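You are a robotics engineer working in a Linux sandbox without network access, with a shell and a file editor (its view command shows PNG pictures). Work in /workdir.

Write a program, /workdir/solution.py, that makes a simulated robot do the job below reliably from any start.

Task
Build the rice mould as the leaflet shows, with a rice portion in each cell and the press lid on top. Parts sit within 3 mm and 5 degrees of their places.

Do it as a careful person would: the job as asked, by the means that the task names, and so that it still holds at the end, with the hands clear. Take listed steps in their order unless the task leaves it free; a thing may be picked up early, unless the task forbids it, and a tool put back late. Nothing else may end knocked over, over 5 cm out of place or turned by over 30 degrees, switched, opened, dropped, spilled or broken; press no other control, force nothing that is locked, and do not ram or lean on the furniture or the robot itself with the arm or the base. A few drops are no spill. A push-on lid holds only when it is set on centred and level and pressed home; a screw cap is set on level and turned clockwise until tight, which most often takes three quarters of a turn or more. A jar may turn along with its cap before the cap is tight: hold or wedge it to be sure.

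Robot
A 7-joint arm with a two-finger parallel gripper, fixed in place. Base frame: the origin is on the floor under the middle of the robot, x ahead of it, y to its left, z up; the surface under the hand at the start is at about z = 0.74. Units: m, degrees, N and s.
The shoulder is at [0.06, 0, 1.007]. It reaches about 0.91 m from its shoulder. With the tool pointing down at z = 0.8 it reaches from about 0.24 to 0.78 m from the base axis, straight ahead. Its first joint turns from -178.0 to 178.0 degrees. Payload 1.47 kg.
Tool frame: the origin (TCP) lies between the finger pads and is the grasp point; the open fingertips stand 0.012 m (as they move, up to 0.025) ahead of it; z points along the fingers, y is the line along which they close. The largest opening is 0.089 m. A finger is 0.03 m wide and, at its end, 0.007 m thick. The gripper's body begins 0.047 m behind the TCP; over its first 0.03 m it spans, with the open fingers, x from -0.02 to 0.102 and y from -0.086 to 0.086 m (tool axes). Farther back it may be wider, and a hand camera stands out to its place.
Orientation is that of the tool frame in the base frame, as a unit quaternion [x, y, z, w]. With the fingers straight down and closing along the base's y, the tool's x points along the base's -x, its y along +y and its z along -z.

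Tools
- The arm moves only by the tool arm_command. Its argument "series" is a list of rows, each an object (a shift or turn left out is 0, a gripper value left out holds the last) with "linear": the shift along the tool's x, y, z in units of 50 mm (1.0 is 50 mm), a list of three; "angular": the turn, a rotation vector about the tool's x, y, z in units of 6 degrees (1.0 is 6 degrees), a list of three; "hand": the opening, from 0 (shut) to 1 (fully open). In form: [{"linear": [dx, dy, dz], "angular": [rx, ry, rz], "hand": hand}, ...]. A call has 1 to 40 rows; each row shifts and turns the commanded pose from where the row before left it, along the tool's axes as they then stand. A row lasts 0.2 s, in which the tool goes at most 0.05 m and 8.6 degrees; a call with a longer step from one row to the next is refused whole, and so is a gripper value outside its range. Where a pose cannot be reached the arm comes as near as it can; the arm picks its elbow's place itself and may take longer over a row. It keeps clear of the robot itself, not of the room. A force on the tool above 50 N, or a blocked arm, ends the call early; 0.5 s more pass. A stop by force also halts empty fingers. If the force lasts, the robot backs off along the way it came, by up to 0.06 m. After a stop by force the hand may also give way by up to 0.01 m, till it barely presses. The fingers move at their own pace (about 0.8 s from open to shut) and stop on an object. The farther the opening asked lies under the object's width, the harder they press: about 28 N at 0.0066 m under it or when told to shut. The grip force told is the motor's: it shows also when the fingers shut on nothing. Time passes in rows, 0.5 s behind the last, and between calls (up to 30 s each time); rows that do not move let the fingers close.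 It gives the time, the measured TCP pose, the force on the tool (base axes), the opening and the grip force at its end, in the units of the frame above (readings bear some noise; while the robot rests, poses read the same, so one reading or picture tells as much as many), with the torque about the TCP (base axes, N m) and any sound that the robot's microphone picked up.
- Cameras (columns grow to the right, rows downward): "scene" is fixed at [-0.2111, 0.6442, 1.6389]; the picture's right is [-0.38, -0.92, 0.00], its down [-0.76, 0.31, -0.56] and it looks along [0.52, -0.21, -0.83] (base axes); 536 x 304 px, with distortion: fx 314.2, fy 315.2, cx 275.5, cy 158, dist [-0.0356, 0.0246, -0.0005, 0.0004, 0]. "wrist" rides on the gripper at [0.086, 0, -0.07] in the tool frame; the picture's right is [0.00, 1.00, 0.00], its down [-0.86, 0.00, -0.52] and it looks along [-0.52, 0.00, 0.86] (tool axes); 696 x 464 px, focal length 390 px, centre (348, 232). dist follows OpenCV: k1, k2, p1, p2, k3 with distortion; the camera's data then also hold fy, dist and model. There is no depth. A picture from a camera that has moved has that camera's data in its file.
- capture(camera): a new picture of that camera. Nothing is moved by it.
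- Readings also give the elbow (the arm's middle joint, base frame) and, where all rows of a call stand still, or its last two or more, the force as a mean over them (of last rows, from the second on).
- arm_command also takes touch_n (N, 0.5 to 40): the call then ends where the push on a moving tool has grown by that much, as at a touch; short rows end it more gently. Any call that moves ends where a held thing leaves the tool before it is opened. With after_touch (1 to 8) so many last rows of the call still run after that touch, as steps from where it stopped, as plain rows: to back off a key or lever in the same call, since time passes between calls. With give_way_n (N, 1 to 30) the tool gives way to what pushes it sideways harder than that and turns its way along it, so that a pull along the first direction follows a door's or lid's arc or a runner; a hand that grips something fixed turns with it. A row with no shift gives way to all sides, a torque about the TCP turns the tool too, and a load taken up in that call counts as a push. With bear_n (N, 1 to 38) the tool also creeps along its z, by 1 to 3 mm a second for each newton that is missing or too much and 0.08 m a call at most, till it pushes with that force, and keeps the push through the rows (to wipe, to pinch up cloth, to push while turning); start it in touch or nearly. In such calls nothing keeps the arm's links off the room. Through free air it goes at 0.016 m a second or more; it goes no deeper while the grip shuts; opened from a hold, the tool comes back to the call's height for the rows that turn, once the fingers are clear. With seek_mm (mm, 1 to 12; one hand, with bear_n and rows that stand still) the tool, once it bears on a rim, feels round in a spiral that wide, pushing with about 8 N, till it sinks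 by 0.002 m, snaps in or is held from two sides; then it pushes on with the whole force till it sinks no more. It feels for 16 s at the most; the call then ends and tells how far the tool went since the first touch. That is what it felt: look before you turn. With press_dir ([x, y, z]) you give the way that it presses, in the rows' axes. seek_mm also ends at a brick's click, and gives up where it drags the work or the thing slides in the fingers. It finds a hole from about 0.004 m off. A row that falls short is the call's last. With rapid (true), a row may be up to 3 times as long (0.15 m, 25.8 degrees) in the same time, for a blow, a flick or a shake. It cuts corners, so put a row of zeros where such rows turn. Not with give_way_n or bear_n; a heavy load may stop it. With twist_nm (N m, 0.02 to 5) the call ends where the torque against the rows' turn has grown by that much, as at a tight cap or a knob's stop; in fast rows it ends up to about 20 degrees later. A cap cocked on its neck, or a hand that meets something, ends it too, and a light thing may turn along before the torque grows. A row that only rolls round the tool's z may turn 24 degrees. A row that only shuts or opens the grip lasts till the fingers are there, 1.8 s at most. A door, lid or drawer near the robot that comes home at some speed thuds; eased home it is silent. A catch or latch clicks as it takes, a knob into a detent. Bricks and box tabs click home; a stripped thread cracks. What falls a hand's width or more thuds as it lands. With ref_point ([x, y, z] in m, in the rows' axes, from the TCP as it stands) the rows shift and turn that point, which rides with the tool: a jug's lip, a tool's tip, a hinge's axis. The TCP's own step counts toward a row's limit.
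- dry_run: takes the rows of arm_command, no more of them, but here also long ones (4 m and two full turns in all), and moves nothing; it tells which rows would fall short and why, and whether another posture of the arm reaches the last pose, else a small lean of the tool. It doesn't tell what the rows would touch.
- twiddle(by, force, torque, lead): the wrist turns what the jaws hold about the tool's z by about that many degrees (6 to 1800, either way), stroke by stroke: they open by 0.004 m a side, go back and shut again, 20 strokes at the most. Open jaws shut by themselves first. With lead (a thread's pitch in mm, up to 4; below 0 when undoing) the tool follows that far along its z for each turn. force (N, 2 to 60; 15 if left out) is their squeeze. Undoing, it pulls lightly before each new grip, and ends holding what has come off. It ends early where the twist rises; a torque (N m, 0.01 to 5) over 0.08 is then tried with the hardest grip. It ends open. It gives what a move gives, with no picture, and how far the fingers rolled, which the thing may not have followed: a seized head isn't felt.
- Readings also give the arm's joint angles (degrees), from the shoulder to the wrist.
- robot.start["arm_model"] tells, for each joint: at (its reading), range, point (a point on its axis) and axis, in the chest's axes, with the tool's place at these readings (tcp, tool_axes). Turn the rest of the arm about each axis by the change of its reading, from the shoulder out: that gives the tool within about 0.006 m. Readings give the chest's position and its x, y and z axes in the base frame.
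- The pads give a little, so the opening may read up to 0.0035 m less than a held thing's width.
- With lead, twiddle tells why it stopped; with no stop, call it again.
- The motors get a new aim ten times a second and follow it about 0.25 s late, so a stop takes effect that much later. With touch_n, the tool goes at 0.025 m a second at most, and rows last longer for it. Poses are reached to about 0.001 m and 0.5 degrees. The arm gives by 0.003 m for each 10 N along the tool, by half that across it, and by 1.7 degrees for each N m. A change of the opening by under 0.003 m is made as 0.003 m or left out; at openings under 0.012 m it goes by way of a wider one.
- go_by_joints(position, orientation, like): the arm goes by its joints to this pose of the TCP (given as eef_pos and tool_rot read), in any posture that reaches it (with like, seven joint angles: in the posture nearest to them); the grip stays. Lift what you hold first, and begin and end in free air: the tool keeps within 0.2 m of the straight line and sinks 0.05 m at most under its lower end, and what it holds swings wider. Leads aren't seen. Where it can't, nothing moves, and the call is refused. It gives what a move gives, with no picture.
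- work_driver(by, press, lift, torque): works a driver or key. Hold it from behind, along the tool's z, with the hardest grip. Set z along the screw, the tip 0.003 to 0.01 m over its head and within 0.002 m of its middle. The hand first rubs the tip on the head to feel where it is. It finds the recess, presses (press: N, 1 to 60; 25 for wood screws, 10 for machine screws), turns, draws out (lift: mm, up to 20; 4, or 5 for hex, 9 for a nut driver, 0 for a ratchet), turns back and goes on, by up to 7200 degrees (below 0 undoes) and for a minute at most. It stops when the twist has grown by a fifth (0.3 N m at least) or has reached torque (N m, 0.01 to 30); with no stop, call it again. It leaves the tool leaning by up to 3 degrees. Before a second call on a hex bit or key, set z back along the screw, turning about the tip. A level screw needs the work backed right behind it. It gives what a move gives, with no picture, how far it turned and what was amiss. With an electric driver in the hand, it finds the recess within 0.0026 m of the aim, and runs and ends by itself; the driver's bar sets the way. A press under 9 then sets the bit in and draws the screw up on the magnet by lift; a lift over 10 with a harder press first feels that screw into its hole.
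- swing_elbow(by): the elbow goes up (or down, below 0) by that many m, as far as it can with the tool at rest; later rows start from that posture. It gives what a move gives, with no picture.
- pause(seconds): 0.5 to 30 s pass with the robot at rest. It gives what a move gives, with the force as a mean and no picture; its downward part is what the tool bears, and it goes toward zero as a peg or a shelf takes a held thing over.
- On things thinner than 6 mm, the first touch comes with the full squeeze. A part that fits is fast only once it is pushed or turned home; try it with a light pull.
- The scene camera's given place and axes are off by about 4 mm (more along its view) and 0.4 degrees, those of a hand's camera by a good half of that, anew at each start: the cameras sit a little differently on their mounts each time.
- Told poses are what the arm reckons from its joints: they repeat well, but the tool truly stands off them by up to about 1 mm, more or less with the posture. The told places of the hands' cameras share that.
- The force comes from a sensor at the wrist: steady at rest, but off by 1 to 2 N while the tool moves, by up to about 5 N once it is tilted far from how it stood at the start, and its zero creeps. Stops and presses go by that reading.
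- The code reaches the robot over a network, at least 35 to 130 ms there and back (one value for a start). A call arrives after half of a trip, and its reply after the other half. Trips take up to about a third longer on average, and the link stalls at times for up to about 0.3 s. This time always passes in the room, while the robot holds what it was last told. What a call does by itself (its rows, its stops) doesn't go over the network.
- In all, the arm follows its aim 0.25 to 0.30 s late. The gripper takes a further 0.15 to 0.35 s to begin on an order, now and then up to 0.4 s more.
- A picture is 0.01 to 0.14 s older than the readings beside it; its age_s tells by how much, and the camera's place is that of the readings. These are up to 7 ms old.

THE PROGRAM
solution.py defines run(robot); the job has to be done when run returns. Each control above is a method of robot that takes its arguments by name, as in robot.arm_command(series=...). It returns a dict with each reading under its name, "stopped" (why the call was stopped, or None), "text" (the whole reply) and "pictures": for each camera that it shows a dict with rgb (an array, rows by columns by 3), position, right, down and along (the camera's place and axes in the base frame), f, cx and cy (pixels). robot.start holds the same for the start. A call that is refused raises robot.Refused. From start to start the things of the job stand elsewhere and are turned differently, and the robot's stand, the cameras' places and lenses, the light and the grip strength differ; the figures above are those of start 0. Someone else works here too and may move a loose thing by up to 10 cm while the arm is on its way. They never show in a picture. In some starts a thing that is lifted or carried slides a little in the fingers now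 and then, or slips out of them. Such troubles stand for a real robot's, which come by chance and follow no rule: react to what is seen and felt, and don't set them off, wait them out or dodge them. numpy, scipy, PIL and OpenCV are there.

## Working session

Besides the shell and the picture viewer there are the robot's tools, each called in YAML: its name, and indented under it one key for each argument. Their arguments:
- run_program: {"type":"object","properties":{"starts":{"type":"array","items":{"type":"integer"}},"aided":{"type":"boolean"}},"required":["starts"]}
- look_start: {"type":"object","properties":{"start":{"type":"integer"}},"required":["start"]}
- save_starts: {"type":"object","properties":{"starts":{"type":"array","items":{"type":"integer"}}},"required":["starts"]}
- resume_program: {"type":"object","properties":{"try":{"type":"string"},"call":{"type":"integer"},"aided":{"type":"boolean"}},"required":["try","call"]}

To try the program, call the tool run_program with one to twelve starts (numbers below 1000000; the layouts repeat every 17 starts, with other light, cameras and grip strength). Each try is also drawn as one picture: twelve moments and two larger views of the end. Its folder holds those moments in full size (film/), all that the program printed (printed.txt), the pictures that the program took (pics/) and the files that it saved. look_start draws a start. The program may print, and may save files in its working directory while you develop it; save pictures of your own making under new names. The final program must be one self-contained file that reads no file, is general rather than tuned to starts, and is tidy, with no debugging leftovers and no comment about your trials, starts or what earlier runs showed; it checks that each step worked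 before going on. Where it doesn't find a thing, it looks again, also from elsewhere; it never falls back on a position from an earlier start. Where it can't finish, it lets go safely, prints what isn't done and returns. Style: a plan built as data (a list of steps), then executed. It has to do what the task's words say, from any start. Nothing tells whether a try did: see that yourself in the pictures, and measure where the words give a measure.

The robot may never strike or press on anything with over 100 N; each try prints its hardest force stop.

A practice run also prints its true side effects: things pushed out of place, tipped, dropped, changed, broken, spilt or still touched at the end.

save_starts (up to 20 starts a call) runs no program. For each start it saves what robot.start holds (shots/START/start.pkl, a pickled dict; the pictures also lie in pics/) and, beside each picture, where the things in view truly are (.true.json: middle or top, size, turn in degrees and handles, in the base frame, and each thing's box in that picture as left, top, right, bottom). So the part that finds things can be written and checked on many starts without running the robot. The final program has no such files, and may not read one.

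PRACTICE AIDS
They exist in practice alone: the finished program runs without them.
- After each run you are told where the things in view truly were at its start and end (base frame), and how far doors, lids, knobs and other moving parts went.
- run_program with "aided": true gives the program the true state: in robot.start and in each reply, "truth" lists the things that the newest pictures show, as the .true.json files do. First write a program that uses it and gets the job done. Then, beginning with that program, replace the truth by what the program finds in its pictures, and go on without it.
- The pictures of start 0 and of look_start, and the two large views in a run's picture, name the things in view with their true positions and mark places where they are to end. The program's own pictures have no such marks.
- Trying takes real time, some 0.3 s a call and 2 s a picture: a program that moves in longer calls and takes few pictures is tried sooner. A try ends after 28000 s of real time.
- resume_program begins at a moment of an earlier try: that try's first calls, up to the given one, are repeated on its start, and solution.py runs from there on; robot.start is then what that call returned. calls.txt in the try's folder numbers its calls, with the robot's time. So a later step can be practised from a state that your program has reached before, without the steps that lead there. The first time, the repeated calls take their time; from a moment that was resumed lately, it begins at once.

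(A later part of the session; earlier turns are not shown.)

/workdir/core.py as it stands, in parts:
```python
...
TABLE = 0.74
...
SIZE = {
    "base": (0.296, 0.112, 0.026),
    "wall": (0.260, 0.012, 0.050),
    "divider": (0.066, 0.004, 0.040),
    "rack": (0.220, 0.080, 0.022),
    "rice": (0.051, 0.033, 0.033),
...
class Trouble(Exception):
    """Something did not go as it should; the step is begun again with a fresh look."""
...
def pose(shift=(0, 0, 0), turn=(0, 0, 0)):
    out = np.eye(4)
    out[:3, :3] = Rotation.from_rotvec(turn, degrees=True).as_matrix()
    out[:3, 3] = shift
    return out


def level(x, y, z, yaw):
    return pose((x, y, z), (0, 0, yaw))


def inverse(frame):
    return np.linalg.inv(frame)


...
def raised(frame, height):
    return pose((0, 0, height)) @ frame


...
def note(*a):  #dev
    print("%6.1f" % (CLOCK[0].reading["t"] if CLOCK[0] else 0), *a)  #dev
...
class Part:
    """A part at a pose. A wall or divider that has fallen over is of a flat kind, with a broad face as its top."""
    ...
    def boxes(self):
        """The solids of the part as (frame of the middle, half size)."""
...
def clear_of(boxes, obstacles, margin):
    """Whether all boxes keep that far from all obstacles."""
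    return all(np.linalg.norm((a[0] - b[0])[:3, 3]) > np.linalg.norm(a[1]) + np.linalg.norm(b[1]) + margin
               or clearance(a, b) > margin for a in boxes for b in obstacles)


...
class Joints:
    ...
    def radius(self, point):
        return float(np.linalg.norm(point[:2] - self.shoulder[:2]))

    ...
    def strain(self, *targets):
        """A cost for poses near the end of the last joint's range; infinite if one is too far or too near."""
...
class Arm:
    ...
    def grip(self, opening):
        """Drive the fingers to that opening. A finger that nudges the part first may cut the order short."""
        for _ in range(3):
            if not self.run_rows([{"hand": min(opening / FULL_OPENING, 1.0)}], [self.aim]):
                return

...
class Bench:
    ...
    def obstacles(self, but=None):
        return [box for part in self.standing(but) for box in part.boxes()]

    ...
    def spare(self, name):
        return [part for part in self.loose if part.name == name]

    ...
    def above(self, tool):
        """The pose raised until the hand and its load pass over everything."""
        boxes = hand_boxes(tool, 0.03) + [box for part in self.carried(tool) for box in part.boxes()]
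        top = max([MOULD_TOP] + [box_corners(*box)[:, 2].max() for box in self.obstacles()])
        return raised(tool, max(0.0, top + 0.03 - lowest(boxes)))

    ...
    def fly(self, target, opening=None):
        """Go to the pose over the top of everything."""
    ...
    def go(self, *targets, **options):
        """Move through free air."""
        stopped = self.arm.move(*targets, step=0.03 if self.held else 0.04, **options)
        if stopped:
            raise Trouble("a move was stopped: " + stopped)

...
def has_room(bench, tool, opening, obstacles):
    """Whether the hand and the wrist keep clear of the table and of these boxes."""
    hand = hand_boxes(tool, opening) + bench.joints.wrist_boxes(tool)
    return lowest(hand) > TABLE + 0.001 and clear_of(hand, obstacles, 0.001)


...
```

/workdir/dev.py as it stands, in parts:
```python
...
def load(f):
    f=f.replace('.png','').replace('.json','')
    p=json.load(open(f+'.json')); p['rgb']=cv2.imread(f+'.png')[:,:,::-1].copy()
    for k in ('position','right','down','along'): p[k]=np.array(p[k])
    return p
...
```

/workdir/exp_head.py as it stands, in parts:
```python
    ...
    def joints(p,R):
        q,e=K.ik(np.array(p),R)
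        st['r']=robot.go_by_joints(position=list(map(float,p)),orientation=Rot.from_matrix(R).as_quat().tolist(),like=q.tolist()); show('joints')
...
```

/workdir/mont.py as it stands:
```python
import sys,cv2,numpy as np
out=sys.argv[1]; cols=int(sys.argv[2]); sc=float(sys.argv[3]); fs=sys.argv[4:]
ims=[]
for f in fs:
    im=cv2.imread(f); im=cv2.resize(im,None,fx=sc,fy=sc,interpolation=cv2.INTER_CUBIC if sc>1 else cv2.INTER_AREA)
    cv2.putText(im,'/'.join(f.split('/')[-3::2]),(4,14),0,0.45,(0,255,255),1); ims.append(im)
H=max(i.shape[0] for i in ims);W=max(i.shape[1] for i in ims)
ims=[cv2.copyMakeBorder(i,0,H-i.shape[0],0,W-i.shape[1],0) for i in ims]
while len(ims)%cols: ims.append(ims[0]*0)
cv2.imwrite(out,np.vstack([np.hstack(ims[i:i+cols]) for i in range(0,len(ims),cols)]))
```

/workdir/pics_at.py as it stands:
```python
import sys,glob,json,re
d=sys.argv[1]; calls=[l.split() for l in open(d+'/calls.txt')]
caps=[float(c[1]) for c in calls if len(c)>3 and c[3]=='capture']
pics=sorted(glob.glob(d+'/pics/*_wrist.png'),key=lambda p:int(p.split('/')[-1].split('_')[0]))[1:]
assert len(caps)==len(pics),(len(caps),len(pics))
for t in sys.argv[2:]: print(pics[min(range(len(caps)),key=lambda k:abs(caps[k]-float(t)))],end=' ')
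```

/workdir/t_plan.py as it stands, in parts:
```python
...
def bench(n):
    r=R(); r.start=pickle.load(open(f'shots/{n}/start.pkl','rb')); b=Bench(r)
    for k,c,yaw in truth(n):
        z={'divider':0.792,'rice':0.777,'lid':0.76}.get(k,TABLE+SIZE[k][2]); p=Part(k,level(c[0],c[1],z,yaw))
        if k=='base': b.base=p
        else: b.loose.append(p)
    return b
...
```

run_program:
  starts: [12,29,4,7,2,16]
  aided: true

```text
start 12: the program ran to its end; ended at 457 s after 293 calls; force stops 0; side effects: none; picture: runs/060_start12/film.png
truly, at the start (base frame, m): mould base middle [0.513, 0.063, 0.753], turned -95.0 degrees; slotted wall middle [0.637, 0.331, 0.765], turned -97.0 degrees; slotted wall middle [0.585, 0.365, 0.765], turned 90.0 degrees; divider middle [0.396, 0.43, 0.772], turned -57.0 degrees; divider middle [0.416, 0.4, 0.772], turned -57.0 degrees; divider middle [0.436, 0.37, 0.772], turned -57.0 degrees; divider middle [0.456, 0.34, 0.772], turned -57.0 degrees; divider middle [0.476, 0.31, 0.772], turned -57.0 degrees; divider middle [0.495, 0.28, 0.772], turned -57.0 degrees; rice portion middle [0.463, -0.183, 0.76], turned -83.0 degrees; rice portion middle [0.472, -0.252, 0.76], turned -83.0 degrees; rice portion middle [0.481, -0.322, 0.76], turned -83.0 degrees; rice portion middle [0.548, -0.207, 0.76], turned -83.0 degrees; rice portion middle [0.557, -0.276, 0.76], turned -83.0 degrees; press lid middle [0.71, -0.03, 0.764], turned 90.0 degrees; divider rack middle [0.446, 0.355, 0.751], turned -57.0 degrees
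truly, at the end (base frame, m): mould base middle [0.513, 0.063, 0.753], turned -95.0 degrees; slotted wall middle [0.478, 0.066, 0.781], turned 85.0 degrees; slotted wall middle [0.548, 0.061, 0.781], turned -95.0 degrees; divider middle [0.507, -0.006, 0.786], turned -94.0 degrees; divider middle [0.519, 0.132, 0.786], turned -94.0 degrees; divider middle [0.512, 0.04, 0.786], turned -94.0 degrees; divider middle [0.515, 0.086, 0.786], turned -94.0 degrees; divider middle [0.504, -0.051, 0.786], turned -94.0 degrees; divider middle [0.522, 0.178, 0.786], turned -94.0 degrees; rice portion middle [0.463, -0.183, 0.76], turned -83.0 degrees; rice portion middle [0.472, -0.252, 0.76], turned -83.0 degrees; rice portion middle [0.481, -0.322, 0.76], turned -83.0 degrees; rice portion middle [0.548, -0.207, 0.76], turned -83.0 degrees; rice portion middle [0.557, -0.276, 0.76], turned -83.0 degrees; press lid middle [0.71, -0.03, 0.764], turned 89.0 degrees; red tray middle [0.512, -0.247, 0.745], turned -83.0 degrees

start 29: the program ran to its end; ended at 440 s after 273 calls; force stops 0; side effects: none; picture: runs/060_start29/film.png
truly, at the start (base frame, m): mould base middle [0.513, 0.063, 0.753], turned -95.0 degrees; slotted wall middle [0.637, 0.331, 0.765], turned -97.0 degrees; slotted wall middle [0.585, 0.365, 0.765], turned 90.0 degrees; divider middle [0.396, 0.43, 0.772], turned -57.0 degrees; divider middle [0.416, 0.4, 0.772], turned -57.0 degrees; divider middle [0.436, 0.37, 0.772], turned -57.0 degrees; divider middle [0.456, 0.34, 0.772], turned -57.0 degrees; divider middle [0.476, 0.31, 0.772], turned -57.0 degrees; divider middle [0.495, 0.28, 0.772], turned -57.0 degrees; rice portion middle [0.463, -0.183, 0.76], turned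 -83.0 degrees; rice portion middle [0.472, -0.252, 0.76], turned -83.0 degrees; rice portion middle [0.481, -0.322, 0.76], turned -83.0 degrees; rice portion middle [0.548, -0.207, 0.76], turned -83.0 degrees; rice portion middle [0.557, -0.276, 0.76], turned -83.0 degrees; press lid middle [0.71, -0.03, 0.764], turned 90.0 degrees; divider rack middle [0.446, 0.355, 0.751], turned -57.0 degrees
truly, at the end (base frame, m): mould base middle [0.513, 0.063, 0.753], turned -95.0 degrees; slotted wall middle [0.478, 0.066, 0.781], turned 85.0 degrees; slotted wall middle [0.548, 0.061, 0.781], turned -95.0 degrees; divider middle [0.508, -0.006, 0.786], turned -95.0 degrees; divider middle [0.519, 0.132, 0.786], turned -94.0 degrees; divider middle [0.511, 0.04, 0.786], turned -94.0 degrees; divider middle [0.515, 0.086, 0.786], turned 86.0 degrees; divider middle [0.504, -0.052, 0.786], turned -94.0 degrees; divider middle [0.523, 0.178, 0.786], turned -95.0 degrees; rice portion middle [0.463, -0.183, 0.76], turned -83.0 degrees; rice portion middle [0.472, -0.252, 0.76], turned -83.0 degrees; rice portion middle [0.481, -0.322, 0.76], turned -83.0 degrees; rice portion middle [0.557, -0.276, 0.76], turned -83.0 degrees; press lid middle [0.708, -0.03, 0.764], turned 89.0 degrees; red tray middle [0.512, -0.247, 0.745], turned -83.0 degrees; mould leaflet middle [0.877, 0.087, 0.873], turned -89.0 degrees

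start 4: the program ran to its end; ended at 450 s after 276 calls; force stops 0; side effects: none; picture: runs/060_start4/film.png
truly, at the start (base frame, m): mould base middle [0.433, 0.116, 0.753], turned 175.0 degrees; slotted wall middle [0.683, 0.365, 0.765], turned -113.0 degrees; slotted wall middle [0.575, 0.341, 0.765], turned 91.0 degrees; divider middle [0.495, 0.478, 0.772], turned -109.0 degrees; divider middle [0.483, 0.444, 0.772], turned -109.0 degrees; divider middle [0.471, 0.41, 0.772], turned -109.0 degrees; divider middle [0.46, 0.376, 0.772], turned -109.0 degrees; divider middle [0.448, 0.342, 0.772], turned -109.0 degrees; divider middle [0.436, 0.308, 0.772], turned -109.0 degrees; rice portion middle [0.538, -0.165, 0.76], turned -86.0 degrees; rice portion middle [0.543, -0.234, 0.76], turned -86.0 degrees; rice portion middle [0.548, -0.304, 0.76], turned -86.0 degrees; rice portion middle [0.622, -0.193, 0.76], turned -86.0 degrees; rice portion middle [0.627, -0.263, 0.76], turned -86.0 degrees; press lid middle [0.682, 0.059, 0.764], turned -79.0 degrees; divider rack middle [0.466, 0.393, 0.751], turned -109.0 degrees
truly, at the end (base frame, m): mould base middle [0.433, 0.116, 0.753], turned 175.0 degrees; slotted wall middle [0.429, 0.081, 0.781], turned 175.0 degrees; slotted wall middle [0.436, 0.15, 0.781], turned -5.0 degrees; divider middle [0.502, 0.11, 0.786], turned -6.0 degrees; divider middle [0.364, 0.122, 0.786], turned -6.0 degrees; divider middle [0.456, 0.114, 0.786], turned -6.0 degrees; divider middle [0.409, 0.118, 0.786], turned -6.0 degrees; divider middle [0.548, 0.105, 0.786], turned -6.0 degrees; divider middle [0.318, 0.126, 0.786], turned -6.0 degrees; rice portion middle [0.538, -0.165, 0.76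], turned -86.0 degrees; rice portion middle [0.543, -0.234, 0.76], turned -86.0 degrees; rice portion middle [0.548, -0.304, 0.76], turned -86.0 degrees; rice portion middle [0.622, -0.193, 0.76], turned -86.0 degrees; rice portion middle [0.627, -0.263, 0.76], turned -86.0 degrees; press lid middle [0.683, 0.059, 0.764], turned -79.0 degrees; divider rack middle [0.464, 0.39, 0.751], turned -109.0 degrees

start 7: the program ran to its end; ended at 458 s after 288 calls; force stops 0; side effects: none; picture: runs/060_start7/film.png
truly, at the start (base frame, m): mould base middle [0.59, 0.057, 0.753], turned 12.0 degrees; slotted wall middle [0.632, 0.408, 0.765], turned -84.0 degrees; slotted wall middle [0.587, 0.359, 0.765], turned 92.0 degrees; divider middle [0.509, 0.46, 0.772], turned -107.0 degrees; divider middle [0.498, 0.425, 0.772], turned -107.0 degrees; divider middle [0.488, 0.391, 0.772], turned -107.0 degrees; divider middle [0.477, 0.356, 0.772], turned -107.0 degrees; divider middle [0.466, 0.322, 0.772], turned -107.0 degrees; divider middle [0.455, 0.288, 0.772], turned -107.0 degrees; rice portion middle [0.516, -0.163, 0.76], turned -63.0 degrees; rice portion middle [0.547, -0.226, 0.76], turned -63.0 degrees; rice portion middle [0.578, -0.289, 0.76], turned -63.0 degrees; rice portion middle [0.605, -0.158, 0.76], turned -63.0 degrees; rice portion middle [0.636, -0.221, 0.76], turned -63.0 degrees; press lid middle [0.723, 0.342, 0.764], turned 84.0 degrees; divider rack middle [0.482, 0.374, 0.751], turned -107.0 degrees
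truly, at the end (base frame, m):

start 2: the program ran to its end; ended at 453 s after 287 calls; force stops 0; side effects: none; picture: runs/060_start2/film.png
truly, at the start (base frame, m): mould base middle [0.534, -0.006, 0.753], turned -73.0 degrees; slotted wall middle [0.775, 0.32, 0.765], turned -91.0 degrees; slotted wall middle [0.66, 0.345, 0.765], turned 85.0 degrees; divider middle [0.561, 0.385, 0.772], turned -101.0 degrees; divider middle [0.554, 0.35, 0.772], turned -101.0 degrees; divider middle [0.547, 0.315, 0.772], turned -101.0 degrees; divider middle [0.54, 0.279, 0.772], turned -101.0 degrees; divider middle [0.533, 0.244, 0.772], turned -101.0 degrees; divider middle [0.526, 0.209, 0.772], turned -101.0 degrees; rice portion middle [0.538, -0.263, 0.76], turned -114.0 degrees; rice portion middle [0.51, -0.327, 0.76], turned -114.0 degrees; rice portion middle [0.481, -0.391, 0.76], turned -114.0 degrees; rice portion middle [0.599, -0.328, 0.76], turned -114.0 degrees; rice portion middle [0.57, -0.392, 0.76], turned -114.0 degrees; press lid middle [0.75, 0.013, 0.764], turned -103.0 degrees; red tray middle [0.547, -0.344, 0.745], turned -114.0 degrees
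truly, at the end (base frame, m): mould base middle [0.534, -0.006, 0.753], turned -73.0 degrees; slotted wall middle [0.5, -0.017, 0.781], turned 107.0 degrees; slotted wall middle [0.567, 0.005, 0.781], turned -73.0 degrees; divider middle [0.554, -0.072, 0.786], turned -72.0 degrees; divider middle [0.513, 0.06, 0.786], turned -72.0 degrees; divider middle [0.541, -0.028, 0.786], turned -72.0 degrees; divider middle [0.527, 0.016, 0.786], turned 108.0 degrees; divider middle [0.567, -0.116, 0.786], turned -72.0 degrees; divider middle [0.5, 0.104, 0.786], turned 109.0 degrees; rice portion middle [0.538, -0.263, 0.76], turned -114.0 degrees; rice portion middle [0.51, -0.327, 0.76], turned -114.0 degrees; rice portion middle [0.481, -0.391, 0.76], turned -114.0 degrees; press lid middle [0.751, 0.014, 0.764], turned -103.0 degrees; red tray middle [0.547, -0.344, 0.745], turned -114.0 degrees; divider rack middle [0.543, 0.295, 0.751], turned -101.0 degrees; mould leaflet middle [0.965, 0.108, 0.873], turned -93.0 degrees

start 16: the program ran to its end; ended at 437 s after 288 calls; force stops 0; side effects: none; picture: runs/060_start16/film.png
truly, at the start (base frame, m): mould base middle [0.499, -0.044, 0.753], turned 49.0 degrees; slotted wall middle [0.722, 0.261, 0.765], turned -96.0 degrees; slotted wall middle [0.614, 0.292, 0.765], turned 103.0 degrees; divider middle [0.478, 0.347, 0.772], turned -96.0 degrees; divider middle [0.474, 0.312, 0.772], turned -96.0 degrees; divider middle [0.47, 0.276, 0.772], turned -96.0 degrees; divider middle [0.466, 0.24, 0.772], turned -96.0 degrees; divider middle [0.462, 0.204, 0.772], turned -96.0 degrees; divider middle [0.459, 0.168, 0.772], turned -96.0 degrees; rice portion middle [0.543, -0.3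, 0.76], turned -105.0 degrees; rice portion middle [0.525, -0.367, 0.76], turned -105.0 degrees; rice portion middle [0.507, -0.435, 0.76], turned -105.0 degrees; rice portion middle [0.613, -0.355, 0.76], turned -105.0 degrees; rice portion middle [0.595, -0.422, 0.76], turned -105.0 degrees; press lid middle [0.766, -0.161, 0.764], turned 96.0 degrees; red tray middle [0.565, -0.378, 0.745], turned -105.0 degrees
truly, at the end (base frame, m): mould base middle [0.499, -0.044, 0.753], turned 49.0 degrees; slotted wall middle [0.473, -0.02, 0.781], turned 49.0 degrees; slotted wall middle [0.526, -0.067, 0.781], turned -131.0 degrees; divider middle [0.454, -0.095, 0.786], turned -132.0 degrees; divider middle [0.544, 0.009, 0.786], turned -132.0 degrees; divider middle [0.484, -0.06, 0.786], turned -132.0 degrees; divider middle [0.514, -0.026, 0.786], turned 48.0 degrees; divider middle [0.424, -0.131, 0.786], turned -132.0 degrees; divider middle [0.575, 0.043, 0.786], turned 48.0 degrees; rice portion middle [0.525, -0.367, 0.76], turned -105.0 degrees; rice portion middle [0.507, -0.435, 0.76], turned -105.0 degrees; rice portion middle [0.595, -0.422, 0.76], turned -105.0 degrees; press lid middle [0.767, -0.161, 0.764], turned 96.0 degrees; red tray middle [0.565, -0.378, 0.745], turned -105.0 degrees; divider rack middle [0.468, 0.255, 0.751], turned -96.0 degrees
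```

```bash
cd /workdir && for s in 12 29 4 7 2 16; do echo "=== $s"; sed -n '/== divider 1/,$p' runs/060_start$s/printed.txt | grep -E 'DROPPED|TRUTH|^divider|Not done|slide|ledge [a-z]+ \[|survey|floor' | grep -v "dropped$" | grep -v moved | cut -c1-110; done
```

```text
=== 12
 122.7 DROPPED divider 0.018
 153.3   TRUTH [([0.43, 0.221, 0.742], -135.0, 90)]
 153.3   ledge lid [-70.00 36.00 4.00 | 0.00 0.00 0.00]
 166.1   floor [0.09 -0.47 3.58 | 0.04 -0.11 0.01] 0.0021902941176470576 [0.1, 0.1, -0.3]
 261.6 DROPPED divider 0.062
 292.5   TRUTH [([0.541, 0.334, 0.754], 33.0, 95)]
 292.5   ledge rack [-70.00 35.00 4.00 | 0.00 0.00 0.00]
 308.5   floor [1.76 -0.46 5.33 | 0.20 -0.09 -0.10] 0.0021902941176470576 [0.0, -0.5, 0.2]
=== 29
 127.7 DROPPED divider 0.061
 144.2   TRUTH [([0.52, 0.23, 0.757], -95.0, 90)]
 144.2   ledge lid [-70.00 36.00 4.00 | 0.00 0.00 0.00]
 159.3   floor [-1.59 -0.92 1.75 | -0.14 -0.15 0.07] 0.0021902941176470576 [1.7, 0.0, -0.3]
 260.7 DROPPED divider 0.033
 277.3   TRUTH [([0.481, 0.29, 0.764], -22.0, 90)]
 277.3   ledge rack [-70.00 35.00 4.00 | 0.00 0.00 0.00]
 290.8   floor [-0.03 -0.25 1.81 | 0.02 -0.34 -0.03] 0.0021902941176470576 [0.3, -0.2, 0.0]
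=== 4
 128.6 DROPPED divider 0.033
 146.1   TRUTH [([0.404, 0.247, 0.742], 61.0, 90)]
 146.1   ledge lid [0.00 36.00 4.00 | 0.00 0.00 0.00]
 160.4   floor [0.17 0.54 4.58 | 0.10 0.06 -0.18] 0.004402167182662538 [-0.6, 0.1, 0.8]
 265.6 DROPPED divider 0.045
 282.9   TRUTH [([0.433, 0.316, 0.764], -84.0, 90)]
 282.9   ledge lid [0.00 36.00 4.00 | 0.00 0.00 0.00]
 296.5   floor [0.22 -0.20 4.59 | -0.01 -0.16 -0.07] 0.004402167182662538 [0.2, -0.2, 0.5]
=== 7
 136.0 DROPPED divider 0.031
 168.5   TRUTH [([0.431, 0.235, 0.742], 91.0, 90)]
 168.5   ledge rack [-105.00 0.00 4.00 | 0.00 0.00 90.00]
 181.3   floor [-0.10 0.24 4.43 | 0.08 0.08 0.03] 0.004402167182662538 [0.0, 0.1, 0.4]
 281.8 DROPPED divider 0.019
 299.0   TRUTH []
 299.0   ledge rack [-105.00 0.00 4.00 | 0.00 0.00 90.00]
 310.3   floor [0.19 -0.06 2.44 | -0.11 0.02 0.19] 0.0021902941176470576 [0.1, 0.3, 0.7]
=== 2
 135.2 DROPPED divider 0.027
 167.6   TRUTH [([0.613, 0.062, 0.742], 31.0, 90)]
 167.6   ledge lid [0.00 36.00 4.00 | 0.00 0.00 0.00]
 181.0   floor [0.10 -0.43 3.65 | -0.03 0.11 0.14] 0.004402167182662538 [-0.5, 0.0, 0.5]
 279.6 DROPPED divider 0.057
 296.1   TRUTH [([0.54, 0.194, 0.764], 161.0, 90)]
 296.1   ledge rack [-70.00 35.00 4.00 | 0.00 0.00 0.00]
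 307.1   floor [0.09 0.25 1.74 | 0.11 0.01 0.11] 0.0021902941176470576 [-0.4, 0.1, -0.1]
=== 16
 134.4 DROPPED divider 0.045
 150.6   TRUTH [([0.49, 0.117, 0.742], -106.0, 90)]
 150.6   ledge lid [70.00 36.00 4.00 | 0.00 0.00 0.00]
 164.5   floor [0.98 -0.04 1.58 | -0.12 -0.22 0.12] 0.0021902941176470576 [0.2, 0.2, 0.4]
 266.0 DROPPED divider 0.02
 282.3   TRUTH [([0.469, 0.183, 0.764], -129.0, 90)]
 282.3   ledge rack [-70.00 35.00 4.00 | 0.00 0.00 0.00]
 294.4   floor [-0.05 -0.05 1.90 | -0.11 -0.12 -0.07] 0.0021902941176470576 [-0.6, 0.1, 0.0]
```

```bash
cd /workdir && cat > x_lean.py <<'E'

DROPS = [1, 0, 0, 1]
_put = put
def put(bench):
    kind = bench.held.kind
    rng = np.random.default_rng(int(abs(bench.arm.correction[0, 3]) * 1e7) + len(DROPS))
    if kind == "divider" and DROPS and DROPS.pop(0):
        for _ in range(200):
            board = (bench.spare("rack") + [bench.base])[rng.integers(2)]
            turn = rng.choice([0, 90, 180, 270])
            length, width = SIZE[board.kind][:2][::-1 if turn % 180 else 1]
            d = rng.uniform(0.014, 0.03)
            foot = board.frame @ level(0, 0, TABLE + 0.003 - board.frame[2, 3], turn) @ level(rng.uniform(-0.5, 0.5) * length, width / 2 + d, 0, rng.uniform(-12, 12))
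            frame = foot @ pose(turn=(16, 0, 0)) @ pose((0, 0, 0.04)) @ level(0, 0, 0, rng.choice([0, 180]))
            tool = frame @ inverse(bench.held.frame)
            if (has_room(bench, tool, 0.016, bench.obstacles()) and clear_of(Part("divider", frame).boxes(), bench.obstacles(), 0.002)
                    and np.isfinite(bench.joints.strain(tool, bench.above(tool))) and 0.35 < bench.joints.radius(tool[:3, 3]) < 0.66):
                break
        bench.fly(tool)
        bench.arm.grip(0.016)
        bench.go(raised(tool, 0.05))
        note("DROPPED", kind, board.kind, turn, round(d, 3))
        raise Trouble("dropped")
    _put(bench)
PLAN = PLAN[:10]
def dump(bench, kind):
    truth = bench.arm.truth or []
    truth = truth["things"] if isinstance(truth, dict) else truth
    note("  TRUTH", [(t["centre"], t["yaw"], t["tilt"]) for t in truth if kind in t["name"] and "rack" not in t["name"] and (3 < t["tilt"] < 177 or t["centre"][2] not in (0.772, 0.786))])
E
cat core.py x_lean.py > solution.py && python -c "import solution"
```

```text
(no output)
```

run_program:
  starts: [12,3,7,10,14]
  aided: true

```text
start 12: the program ran to its end; ended at 747 s after 445 calls; force stops 0; side effects: none; picture: runs/061_start12/film.png
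truly, at the start (base frame, m): mould base middle [0.513, 0.063, 0.753], turned -95.0 degrees; slotted wall middle [0.637, 0.331, 0.765], turned -97.0 degrees; slotted wall middle [0.585, 0.365, 0.765], turned 90.0 degrees; divider middle [0.396, 0.43, 0.772], turned -57.0 degrees; divider middle [0.416, 0.4, 0.772], turned -57.0 degrees; divider middle [0.436, 0.37, 0.772], turned -57.0 degrees; divider middle [0.456, 0.34, 0.772], turned -57.0 degrees; divider middle [0.476, 0.31, 0.772], turned -57.0 degrees; divider middle [0.495, 0.28, 0.772], turned -57.0 degrees; rice portion middle [0.463, -0.183, 0.76], turned -83.0 degrees; rice portion middle [0.472, -0.252, 0.76], turned -83.0 degrees; rice portion middle [0.481, -0.322, 0.76], turned -83.0 degrees; rice portion middle [0.548, -0.207, 0.76], turned -83.0 degrees; rice portion middle [0.557, -0.276, 0.76], turned -83.0 degrees; press lid middle [0.71, -0.03, 0.764], turned 90.0 degrees; divider rack middle [0.446, 0.355, 0.751], turned -57.0 degrees
truly, at the end (base frame, m): mould base middle [0.513, 0.063, 0.753], turned -95.0 degrees; slotted wall middle [0.478, 0.066, 0.781], turned 85.0 degrees; slotted wall middle [0.548, 0.06, 0.781], turned -95.0 degrees; divider middle [0.511, 0.039, 0.786], turned -94.0 degrees; divider middle [0.515, 0.085, 0.786], turned -94.0 degrees; divider middle [0.518, 0.131, 0.786], turned 85.0 degrees; divider middle [0.504, -0.052, 0.786], turned -95.0 degrees; divider middle [0.523, 0.177, 0.786], turned -94.0 degrees; divider middle [0.508, -0.006, 0.786], turned -94.0 degrees; rice portion middle [0.491, -0.195, 0.76], turned -90.0 degrees; rice portion middle [0.491, -0.265, 0.76], turned -90.0 degrees; rice portion middle [0.492, -0.335, 0.76], turned -90.0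 degrees; rice portion middle [0.573, -0.23, 0.76], turned -89.0 degrees; rice portion middle [0.573, -0.3, 0.76], turned -89.0 degrees; press lid middle [0.71, -0.03, 0.764], turned 90.0 degrees; red tray middle [0.532, -0.265, 0.745], turned -89.0 degrees

start 3: the program ran to its end; ended at 707 s after 398 calls; force stops 0; side effects: none; picture: runs/061_start3/film.png
truly, at the start (base frame, m): mould base middle [0.493, -0.064, 0.753], turned 10.0 degrees; slotted wall middle [0.716, 0.339, 0.765], turned -90.0 degrees; slotted wall middle [0.615, 0.339, 0.765], turned 74.0 degrees; divider middle [0.457, 0.39, 0.772], turned -77.0 degrees; divider middle [0.466, 0.355, 0.772], turned -77.0 degrees; divider middle [0.474, 0.32, 0.772], turned -77.0 degrees; divider middle [0.482, 0.285, 0.772], turned -77.0 degrees; divider middle [0.491, 0.25, 0.772], turned -77.0 degrees; divider middle [0.499, 0.215, 0.772], turned -77.0 degrees; rice portion middle [0.537, -0.236, 0.76], turned -91.0 degrees; rice portion middle [0.536, -0.306, 0.76], turned -91.0 degrees; rice portion middle [0.535, -0.376, 0.76], turned -91.0 degrees; rice portion middle [0.618, -0.272, 0.76], turned -91.0 degrees; rice portion middle [0.617, -0.342, 0.76], turned -91.0 degrees; press lid middle [0.585, 0.105, 0.764], turned -10.0 degrees; red tray middle [0.577, -0.307, 0.745], turned -91.0 degrees
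truly, at the end (base frame, m): mould base middle [0.493, -0.064, 0.753], turned 10.0 degrees; slotted wall middle [0.488, -0.029, 0.781], turned 10.0 degrees; slotted wall middle [0.5, -0.098, 0.781], turned -170.0 degrees; divider middle [0.472, -0.067, 0.786], turned -170.0 degrees; divider middle [0.517, -0.06, 0.786], turned -170.0 degrees; divider middle [0.562, -0.052, 0.786], turned -170.0 degrees; divider middle [0.38, -0.083, 0.786], turned -170.0 degrees; divider middle [0.607, -0.044, 0.786], turned -170.0 degrees; divider middle [0.426, -0.075, 0.786], turned -170.0 degrees; rice portion middle [0.537, -0.236, 0.76], turned -91.0 degrees; rice portion middle [0.536, -0.306, 0.76], turned -91.0 degrees; rice portion middle [0.535, -0.376, 0.76], turned -91.0 degrees; rice portion middle [0.618, -0.272, 0.76], turned -91.0 degrees; rice portion middle [0.617, -0.342, 0.76], turned -91.0 degrees; press lid middle [0.585, 0.105, 0.764], turned -10.0 degrees; red tray middle [0.577, -0.307, 0.745], turned -91.0 degrees

start 7: the program ran to its end; ended at 451 s after 283 calls; force stops 0; side effects: none; picture: runs/061_start7/film.png
truly, at the start (base frame, m): mould base middle [0.59, 0.057, 0.753], turned 12.0 degrees; slotted wall middle [0.632, 0.408, 0.765], turned -84.0 degrees; slotted wall middle [0.587, 0.359, 0.765], turned 92.0 degrees; divider middle [0.509, 0.46, 0.772], turned -107.0 degrees; divider middle [0.498, 0.425, 0.772], turned -107.0 degrees; divider middle [0.488, 0.391, 0.772], turned -107.0 degrees; divider middle [0.477, 0.356, 0.772], turned -107.0 degrees; divider middle [0.466, 0.322, 0.772], turned -107.0 degrees; divider middle [0.455, 0.288, 0.772], turned -107.0 degrees; rice portion middle [0.516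, -0.163, 0.76], turned -63.0 degrees; rice portion middle [0.547, -0.226, 0.76], turned -63.0 degrees; rice portion middle [0.578, -0.289, 0.76], turned -63.0 degrees; rice portion middle [0.605, -0.158, 0.76], turned -63.0 degrees; rice portion middle [0.636, -0.221, 0.76], turned -63.0 degrees; press lid middle [0.723, 0.342, 0.764], turned 84.0 degrees; divider rack middle [0.482, 0.374, 0.751], turned -107.0 degrees
truly, at the end (base frame, m): mould base middle [0.59, 0.057, 0.753], turned 12.0 degrees; slotted wall middle [0.582, 0.091, 0.781], turned 12.0 degrees; slotted wall middle [0.597, 0.022, 0.781], turned -168.0 degrees; divider middle [0.523, 0.043, 0.786], turned -168.0 degrees; divider middle [0.657, 0.071, 0.786], turned -168.0 degrees; divider middle [0.568, 0.051, 0.786], turned -168.0 degrees; divider middle [0.612, 0.061, 0.786], turned 12.0 degrees; divider middle [0.477, 0.033, 0.786], turned -168.0 degrees; divider middle [0.702, 0.08, 0.786], turned -168.0 degrees; rice portion middle [0.516, -0.163, 0.76], turned -63.0 degrees; rice portion middle [0.547, -0.226, 0.76], turned -63.0 degrees; rice portion middle [0.578, -0.289, 0.76], turned -63.0 degrees; rice portion middle [0.605, -0.158, 0.76], turned -63.0 degrees; rice portion middle [0.636, -0.221, 0.76], turned -63.0 degrees; press lid middle [0.723, 0.342, 0.764], turned 84.0 degrees; red tray middle [0.584, -0.208, 0.745], turned -63.0 degrees

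start 10: the program ran to its end; ended at 511 s after 312 calls; force stops 0; side effects: none; picture: runs/061_start10/film.png
truly, at the start (base frame, m): mould base middle [0.526, -0.09, 0.753], turned -50.0 degrees; slotted wall middle [0.766, 0.162, 0.765], turned -93.0 degrees; slotted wall middle [0.718, 0.193, 0.765], turned 88.0 degrees; divider middle [0.512, 0.285, 0.772], turned -61.0 degrees; divider middle [0.53, 0.253, 0.772], turned -61.0 degrees; divider middle [0.548, 0.222, 0.772], turned -61.0 degrees; divider middle [0.565, 0.19, 0.772], turned -61.0 degrees; divider middle [0.583, 0.159, 0.772], turned -61.0 degrees; divider middle [0.601, 0.128, 0.772], turned -61.0 degrees; rice portion middle [0.555, -0.38, 0.76], turned -74.0 degrees; rice portion middle [0.575, -0.448, 0.76], turned -74.0 degrees; rice portion middle [0.594, -0.515, 0.76], turned -74.0 degrees; rice portion middle [0.644, -0.391, 0.76], turned -74.0 degrees; rice portion middle [0.663, -0.458, 0.76], turned -74.0 degrees; press lid middle [0.815, -0.126, 0.764], turned -101.0 degrees; divider rack middle [0.556, 0.206, 0.751], turned -61.0 degrees
truly, at the end (base frame, m): mould base middle [0.526, -0.09, 0.753], turned -50.0 degrees; slotted wall middle [0.5, -0.113, 0.781], turned 130.0 degrees; slotted wall middle [0.553, -0.067, 0.781], turned -50.0 degrees; divider middle [0.452, -0.003, 0.786], turned -49.0 degrees; divider middle [0.571, -0.143, 0.786], turned -49.0 degrees; divider middle [0.6, -0.179, 0.786], turned -49.0 degrees; divider middle [0.511, -0.073, 0.786], turned 131.0 degrees; divider middle [0.541, -0.109, 0.786], turned -49.0 degrees; divider middle [0.482, -0.038, 0.786], turned -49.0 degrees; rice portion middle [0.555, -0.38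, 0.76], turned -74.0 degrees; rice portion middle [0.575, -0.448, 0.76], turned -74.0 degrees; rice portion middle [0.594, -0.515, 0.76], turned -74.0 degrees; rice portion middle [0.644, -0.391, 0.76], turned -74.0 degrees; rice portion middle [0.663, -0.458, 0.76], turned -74.0 degrees; press lid middle [0.815, -0.126, 0.764], turned -101.0 degrees; red tray middle [0.614, -0.436, 0.745], turned -74.0 degrees

start 14: the program ran to its end; ended at 436 s after 282 calls; force stops 0; side effects: none; picture: runs/061_start14/film.png
truly, at the start (base frame, m): mould base middle [0.6, -0.054, 0.753], turned -79.0 degrees; slotted wall middle [0.741, 0.18, 0.765], turned -98.0 degrees; slotted wall middle [0.636, 0.293, 0.765], turned 86.0 degrees; divider middle [0.538, 0.347, 0.772], turned -87.0 degrees; divider middle [0.54, 0.311, 0.772], turned -87.0 degrees; divider middle [0.542, 0.275, 0.772], turned -87.0 degrees; divider middle [0.544, 0.239, 0.772], turned -87.0 degrees; divider middle [0.546, 0.203, 0.772], turned -87.0 degrees; divider middle [0.548, 0.167, 0.772], turned -87.0 degrees; rice portion middle [0.551, -0.314, 0.76], turned -93.0 degrees; rice portion middle [0.548, -0.384, 0.76], turned -93.0 degrees; rice portion middle [0.544, -0.454, 0.76], turned -93.0 degrees; rice portion middle [0.631, -0.353, 0.76], turned -93.0 degrees; rice portion middle [0.628, -0.422, 0.76], turned -93.0 degrees; press lid middle [0.758, -0.096, 0.764], turned -93.0 degrees; divider rack middle [0.543, 0.257, 0.751], turned -87.0 degrees
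truly, at the end (base frame, m): mould base middle [0.6, -0.054, 0.753], turned -79.0 degrees; slotted wall middle [0.565, -0.061, 0.781], turned 101.0 degrees; slotted wall middle [0.634, -0.047, 0.781], turned -79.0 degrees; divider middle [0.613, -0.121, 0.786], turned -78.0 degrees; divider middle [0.586, 0.013, 0.786], turned -78.0 degrees; divider middle [0.605, -0.076, 0.786], turned -78.0 degrees; divider middle [0.596, -0.031, 0.786], turned -78.0 degrees; divider middle [0.622, -0.166, 0.786], turned -79.0 degrees; divider middle [0.577, 0.059, 0.786], turned 102.0 degrees; rice portion middle [0.551, -0.314, 0.76], turned -93.0 degrees; rice portion middle [0.548, -0.384, 0.76], turned -93.0 degrees; rice portion middle [0.544, -0.454, 0.76], turned -93.0 degrees; rice portion middle [0.631, -0.353, 0.76], turned -93.0 degrees; rice portion middle [0.628, -0.422, 0.76], turned -93.0 degrees; press lid middle [0.759, -0.096, 0.764], turned -93.0 degrees; red tray middle [0.589, -0.386, 0.745], turned -93.0 degrees
```

```bash
cd /workdir && for s in 12 3 7 10 14; do echo "=== $s"; sed -n '/== divider 1/,$p' runs/061_start$s/printed.txt | grep -E 'DROPPED|TRUTH|^divider|Not done|slide|ledge [a-z]+ \[|survey|floor|stray at' | grep -v "dropped$" | grep -v moved | cut -c1-110; done
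```

```text
=== 12
 135.2 DROPPED divider base 270 0.028
 151.7   stray at [506.66 -102.99 753.79 | -0.26 -47.94 170.00]
 151.7   TRUTH [([0.51, -0.103, 0.752], -94.0, 58)]
 151.7   ledge lid [-70.00 36.00 4.00 | 0.00 0.00 0.00]
 180.6   stray at [506.73 -102.80 753.42 | 30.93 -0.49 -3.15]
divider 1: the fingers met something on their way to the divider
 180.6   ledge lid [-70.00 36.00 4.00 | 0.00 0.00 0.00]
 195.7   floor [0.42 0.87 -3.44 | -0.52 -0.16 0.10] 0.004402167182662538 [0.7, -1.6, 2.2]
divider 1: the divider is not in the fingers
 213.9   stray at [506.68 -102.46 753.77 | 30.26 -0.44 -3.13]
 213.9   TRUTH [([0.51, -0.103, 0.752], -94.0, 58)]
 293.0 DROPPED divider rack 180 0.024
 311.3   stray at [496.06 376.00 754.15 | -33.20 16.56 -54.01]
 311.3   TRUTH [([0.498, 0.377, 0.753], -146.0, 54), ([0.51, -0.103, 0.752], -94.0, 58)]
 401.6   stray at [499.13 378.58 744.00 | 0.00 0.00 -55.38]
divider 2: no divider can be taken as it lies
 401.6   ledge rack [-70.00 35.00 4.00 | 0.00 0.00 0.00]
 415.4   floor [-0.15 -0.31 5.64 | 0.14 -0.08 -0.01] 0.004402167182662538 [0.0, -0.5, 0.5]
 514.0   stray at [506.51 -102.98 753.76 | 31.74 -0.30 -3.46]
 514.0   ledge rack [-70.00 35.00 4.00 | 0.00 0.00 0.00]
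 544.1   stray at [506.51 -102.64 753.13 | 29.86 -0.47 -3.29]
divider 5: the fingers met something on their way to the divider
 544.1   slide [58.53 -38.40 0.00 | 0.00 0.00 0.00] [506.51 -102.64 777.33 | 180.00 0.00 0.00]
 588.1   stray at [507.30 -104.01 748.89 | 14.04 -0.13 -3.91]
divider 5: no divider can be taken as it lies
 588.1   slide [-149.66 10.16 0.00 | 0.00 0.00 0.00] [507.30 -104.01 773.09 | 173.87 -46.59 -0.00]
 633.9   stray at [463.19 -105.95 744.00 | 0.00 0.00 -4.02]
divider 5: no divider can be taken as it lies
 633.9   ledge rack [-70.00 35.00 4.00 | 0.00 0.00 0.00]
 649.3   floor [-0.08 -0.05 5.22 | -0.16 0.01 -0.15] 0.004402167182662538 [0.6, -0.3, 0.9]
divider 5: a move was stopped: stopped in row 1: the held thing left the tool; the commanded pose is now the m
 670.5   stray at [467.50 -106.40 744.00 | 0.00 0.00 -3.94]
 670.5   TRUTH [([0.47, -0.107, 0.742], 175.0, 90)]
 670.5   ledge rack [-70.00 35.00 4.00 | 0.00 0.00 0.00]
 685.6   floor [-0.10 -1.08 5.43 | -0.01 -0.16 -0.17] 0.004402167182662538 [0.3, -0.3, 0.9]
=== 3
 139.1 DROPPED divider rack 90 0.023
 156.7   stray at [534.40 185.45 744.00 | 0.00 0.00 19.49]
 156.7   TRUTH [([0.455, 0.395, 0.772], -76.0, 4), ([0.463, 0.36, 0.772], -76.0, 4), ([0.472, 0.325, 0.772], -
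 264.4 DROPPED divider rack 180 0.026
 280.2   stray at [553.29 250.68 744.00 | 0.00 0.00 -77.94]
 280.2   TRUTH [([0.454, 0.396, 0.772], -77.0, 5), ([0.462, 0.361, 0.772], -77.0, 5), ([0.552, 0.25, 0.742], 1
 280.2   ledge rack [-70.00 35.00 4.00 | 0.00 0.00 0.00]
 296.6   floor [0.06 0.00 0.19 | 0.00 -0.00 0.18] 0.004402167182662538 [0.0, 0.0, 1.2]
divider 3: the divider is not in the fingers
 318.6   stray at [553.32 250.06 744.00 | 0.00 0.00 102.18]
 318.6   TRUTH [([0.454, 0.396, 0.772], -77.0, 5), ([0.462, 0.361, 0.772], -77.0, 5), ([0.552, 0.25, 0.742], -
 318.6   ledge rack [-70.00 35.00 4.00 | 0.00 0.00 0.00]
 334.4   floor [0.05 -0.27 0.08 | -0.11 -0.01 0.09] 0.004402167182662538 [0.2, 0.0, 1.4]
divider 3: the divider is not in the fingers
 354.9   stray at [553.35 250.01 744.00 | 0.00 0.00 -77.78]
 354.9   TRUTH [([0.454, 0.396, 0.772], -77.0, 5), ([0.462, 0.361, 0.772], -77.0, 5), ([0.552, 0.25, 0.742], 1
 413.9   ledge rack [-70.00 35.00 4.00 | 0.00 0.00 0.00]
 431.8   floor [0.18 -0.40 0.07 | -0.01 0.11 0.22] 0.004402167182662538 [0.2, 0.1, 1.4]
divider 2: the divider is not in the fingers
 452.0   stray at [553.58 249.87 744.00 | 0.00 0.00 -77.76]
 452.0   TRUTH [([0.552, 0.249, 0.742], 12.0, 90), ([0.533, 0.183, 0.742], 13.0, 90)]
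 452.0   slide [33.64 -21.64 -0.00 | 0.00 0.00 0.00] [553.58 249.87 768.20 | 173.87 46.59 0.00]
 481.8   stray at [581.42 232.04 744.00 | 0.00 0.00 101.64]
divider 2: no divider can be taken as it lies
 481.8   ledge rack [-70.00 35.00 4.00 | 0.00 0.00 0.00]
 498.4   floor [-0.04 -0.18 1.74 | -0.02 0.16 0.13] 0.0021902941176470576 [0.1, -0.1, 0.8]
 586.5   stray at [536.10 176.36 744.00 | 0.00 0.00 4.55]
 586.5   slide [65.97 23.42 0.00 | 0.00 0.00 0.00] [536.10 176.36 768.20 | 173.87 46.59 0.00]
 631.0   stray at [589.99 195.04 744.00 | 0.00 0.00 4.40]
divider 5: no divider can be taken as it lies
 631.0   ledge rack [-70.00 35.00 4.00 | 0.00 0.00 0.00]
 647.3   floor [-0.11 0.21 1.83 | -0.00 0.11 -0.06] 0.0021902941176470576 [-0.1, 0.0, 1.1]
=== 7
divider 1: a move was stopped: stopped in row 19: the force on the tool changed by as much as was asked; the c
 205.6 DROPPED divider rack 0 0.03
 225.5   stray at [407.79 341.83 744.00 | -0.00 -0.00 -106.98]
 225.5   TRUTH [([0.407, 0.342, 0.742], 73.0, 90)]
 225.5   ledge rack [-105.00 0.00 4.00 | 0.00 0.00 90.00]
 238.4   floor [0.31 -0.10 4.54 | 0.00 -0.00 0.14] 0.004402167182662538 [0.3, 0.4, 0.7]
divider 3: a move was stopped: the held thing left the tool; the commanded pose is now the measured one
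 261.3   stray at [447.61 278.11 766.00 | 0.00 0.00 155.05]
 261.3   TRUTH [([0.447, 0.279, 0.764], -177.0, 90)]
divider 2: a move was stopped: stopped in row 3: the held thing left the tool; the commanded pose is now the m
 356.0   stray at [472.07 371.96 766.00 | 0.00 0.00 167.30]
 356.0   TRUTH [([0.472, 0.372, 0.764], -77.0, 90)]
 356.0   ledge rack [-105.00 0.00 4.00 | 0.00 0.00 90.00]
 367.3   floor [0.04 -0.16 2.17 | -0.15 -0.33 0.11] 0.0021902941176470576 [-0.2, 0.0, 0.6]
=== 10
 126.7   TRUTH []
divider 1: the divider is not where it was
 164.6 DROPPED divider rack 270 0.026
 184.9   stray at [478.23 312.30 744.00 | 0.00 0.00 34.65]
 184.9   TRUTH [([0.477, 0.312, 0.742], -55.0, 90)]
 184.9   ledge rack [105.00 -0.00 4.00 | -0.00 -0.00 -90.00]
 199.3   floor [-0.49 -0.13 3.98 | -0.05 -0.10 0.07] 0.004402167182662538 [0.0, -0.1, 0.9]
 315.0 DROPPED divider rack 180 0.029
 333.9   stray at [596.68 263.80 744.00 | 0.00 0.00 -58.03]
 333.9   TRUTH [([0.595, 0.264, 0.742], -148.0, 90)]
 333.9   ledge rack [0.00 35.00 4.00 | 0.00 0.00 0.00]
 349.5   floor [0.20 -0.20 4.36 | 0.03 -0.11 0.01] 0.004402167182662538 [0.3, 0.3, 0.5]
=== 14
 123.1 DROPPED divider rack 90 0.026
 138.5   stray at [504.35 121.28 744.00 | 0.00 0.00 -4.00]
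 138.5   TRUTH [([0.505, 0.122, 0.742], 86.0, 90)]
 138.5   ledge lid [125.00 -0.00 4.00 | -0.00 -0.00 -90.00]
 153.3   floor [-0.08 0.79 4.53 | -0.16 0.01 0.24] 0.004402167182662538 [0.8, 0.0, 0.3]
 265.7 DROPPED divider rack 180 0.029
 284.4   stray at [603.73 245.58 744.00 | 0.00 0.00 -88.58]
 284.4   TRUTH [([0.604, 0.247, 0.742], -178.0, 90)]
 284.4   ledge rack [-70.00 35.00 4.00 | 0.00 0.00 0.00]
 296.6   floor [0.09 -0.07 4.93 | 0.00 -0.00 0.26] 0.004402167182662538 [1.0, 0.1, 0.5]
```

```bash
cd /workdir && awk '$1>540 && $1<640' runs/061_start12/printed.txt | grep -vE "grasp |TRUTH" | cut -c1-160; python mont.py o.png 4 0.55 $(python pics_at.py runs/061_start12 536 543 581 587 624 633 ); python - <<'E'
import json,glob
for t in json.load(open(glob.glob('/workdir/shots/12/pics/*scene.true.json')[0])) if isinstance(json.load(open(glob.glob('/workdir/shots/12/pics/*scene.true.json')[0])),list) else json.load(open(glob.glob('/workdir/shots/12/pics/*scene.true.json')[0]))['things']:
    if 'tray' in t['name']: print(t)
E
```

```text
 544.1   in rack 0 of 1
 544.1   stray 0.81 0.98 [506.51 -102.64 753.13 | 29.86 -0.47 -3.29] lean 30
 544.1   stray at [506.51 -102.64 753.13 | 29.86 -0.47 -3.29]
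 544.1 TROUBLE the fingers met something on their way to the divider
 544.1   slide [58.53 -38.40 0.00 | 0.00 0.00 0.00] [506.51 -102.64 777.33 | 180.00 0.00 0.00]
 554.2   on it [0.25 -0.08 -1.72 | 0.11 -0.11 -0.23] [0.2, -0.2, 0.2]
 557.6   slid [565.56 -140.06 773.55 | -179.77 -0.18 0.18] [-1.6, 1.0, 4.5]
 573.8   in rack 0 of 1
 588.1   stray 0.90 1.00 [507.30 -104.01 748.89 | 14.04 -0.13 -3.91] lean 14
 588.1   stray at [507.30 -104.01 748.89 | 14.04 -0.13 -3.91]
 588.1 TROUBLE no divider can be taken as it lies
 588.1   slide [-149.66 10.16 0.00 | 0.00 0.00 0.00] [507.30 -104.01 773.09 | 173.87 -46.59 -0.00]
 598.4   on it [0.23 -0.32 -2.25 | 0.11 -0.03 0.02] [0.5, -0.6, 0.7]
 604.6   slid [358.96 -95.45 763.35 | -173.75 46.58 -0.18] [2.9, 0.0, 4.8]
 617.5   in rack 0 of 1
 633.9   stray 0.95 0.97 [463.23 -106.08 744.60 | 4.16 0.42 -3.90] lean 4
 633.9   stray at [463.19 -105.95 744.00 | 0.00 0.00 -4.02]
 633.9 TROUBLE no divider can be taken as it lies
 633.9   ledge rack [-70.00 35.00 4.00 | 0.00 0.00 0.00]
```

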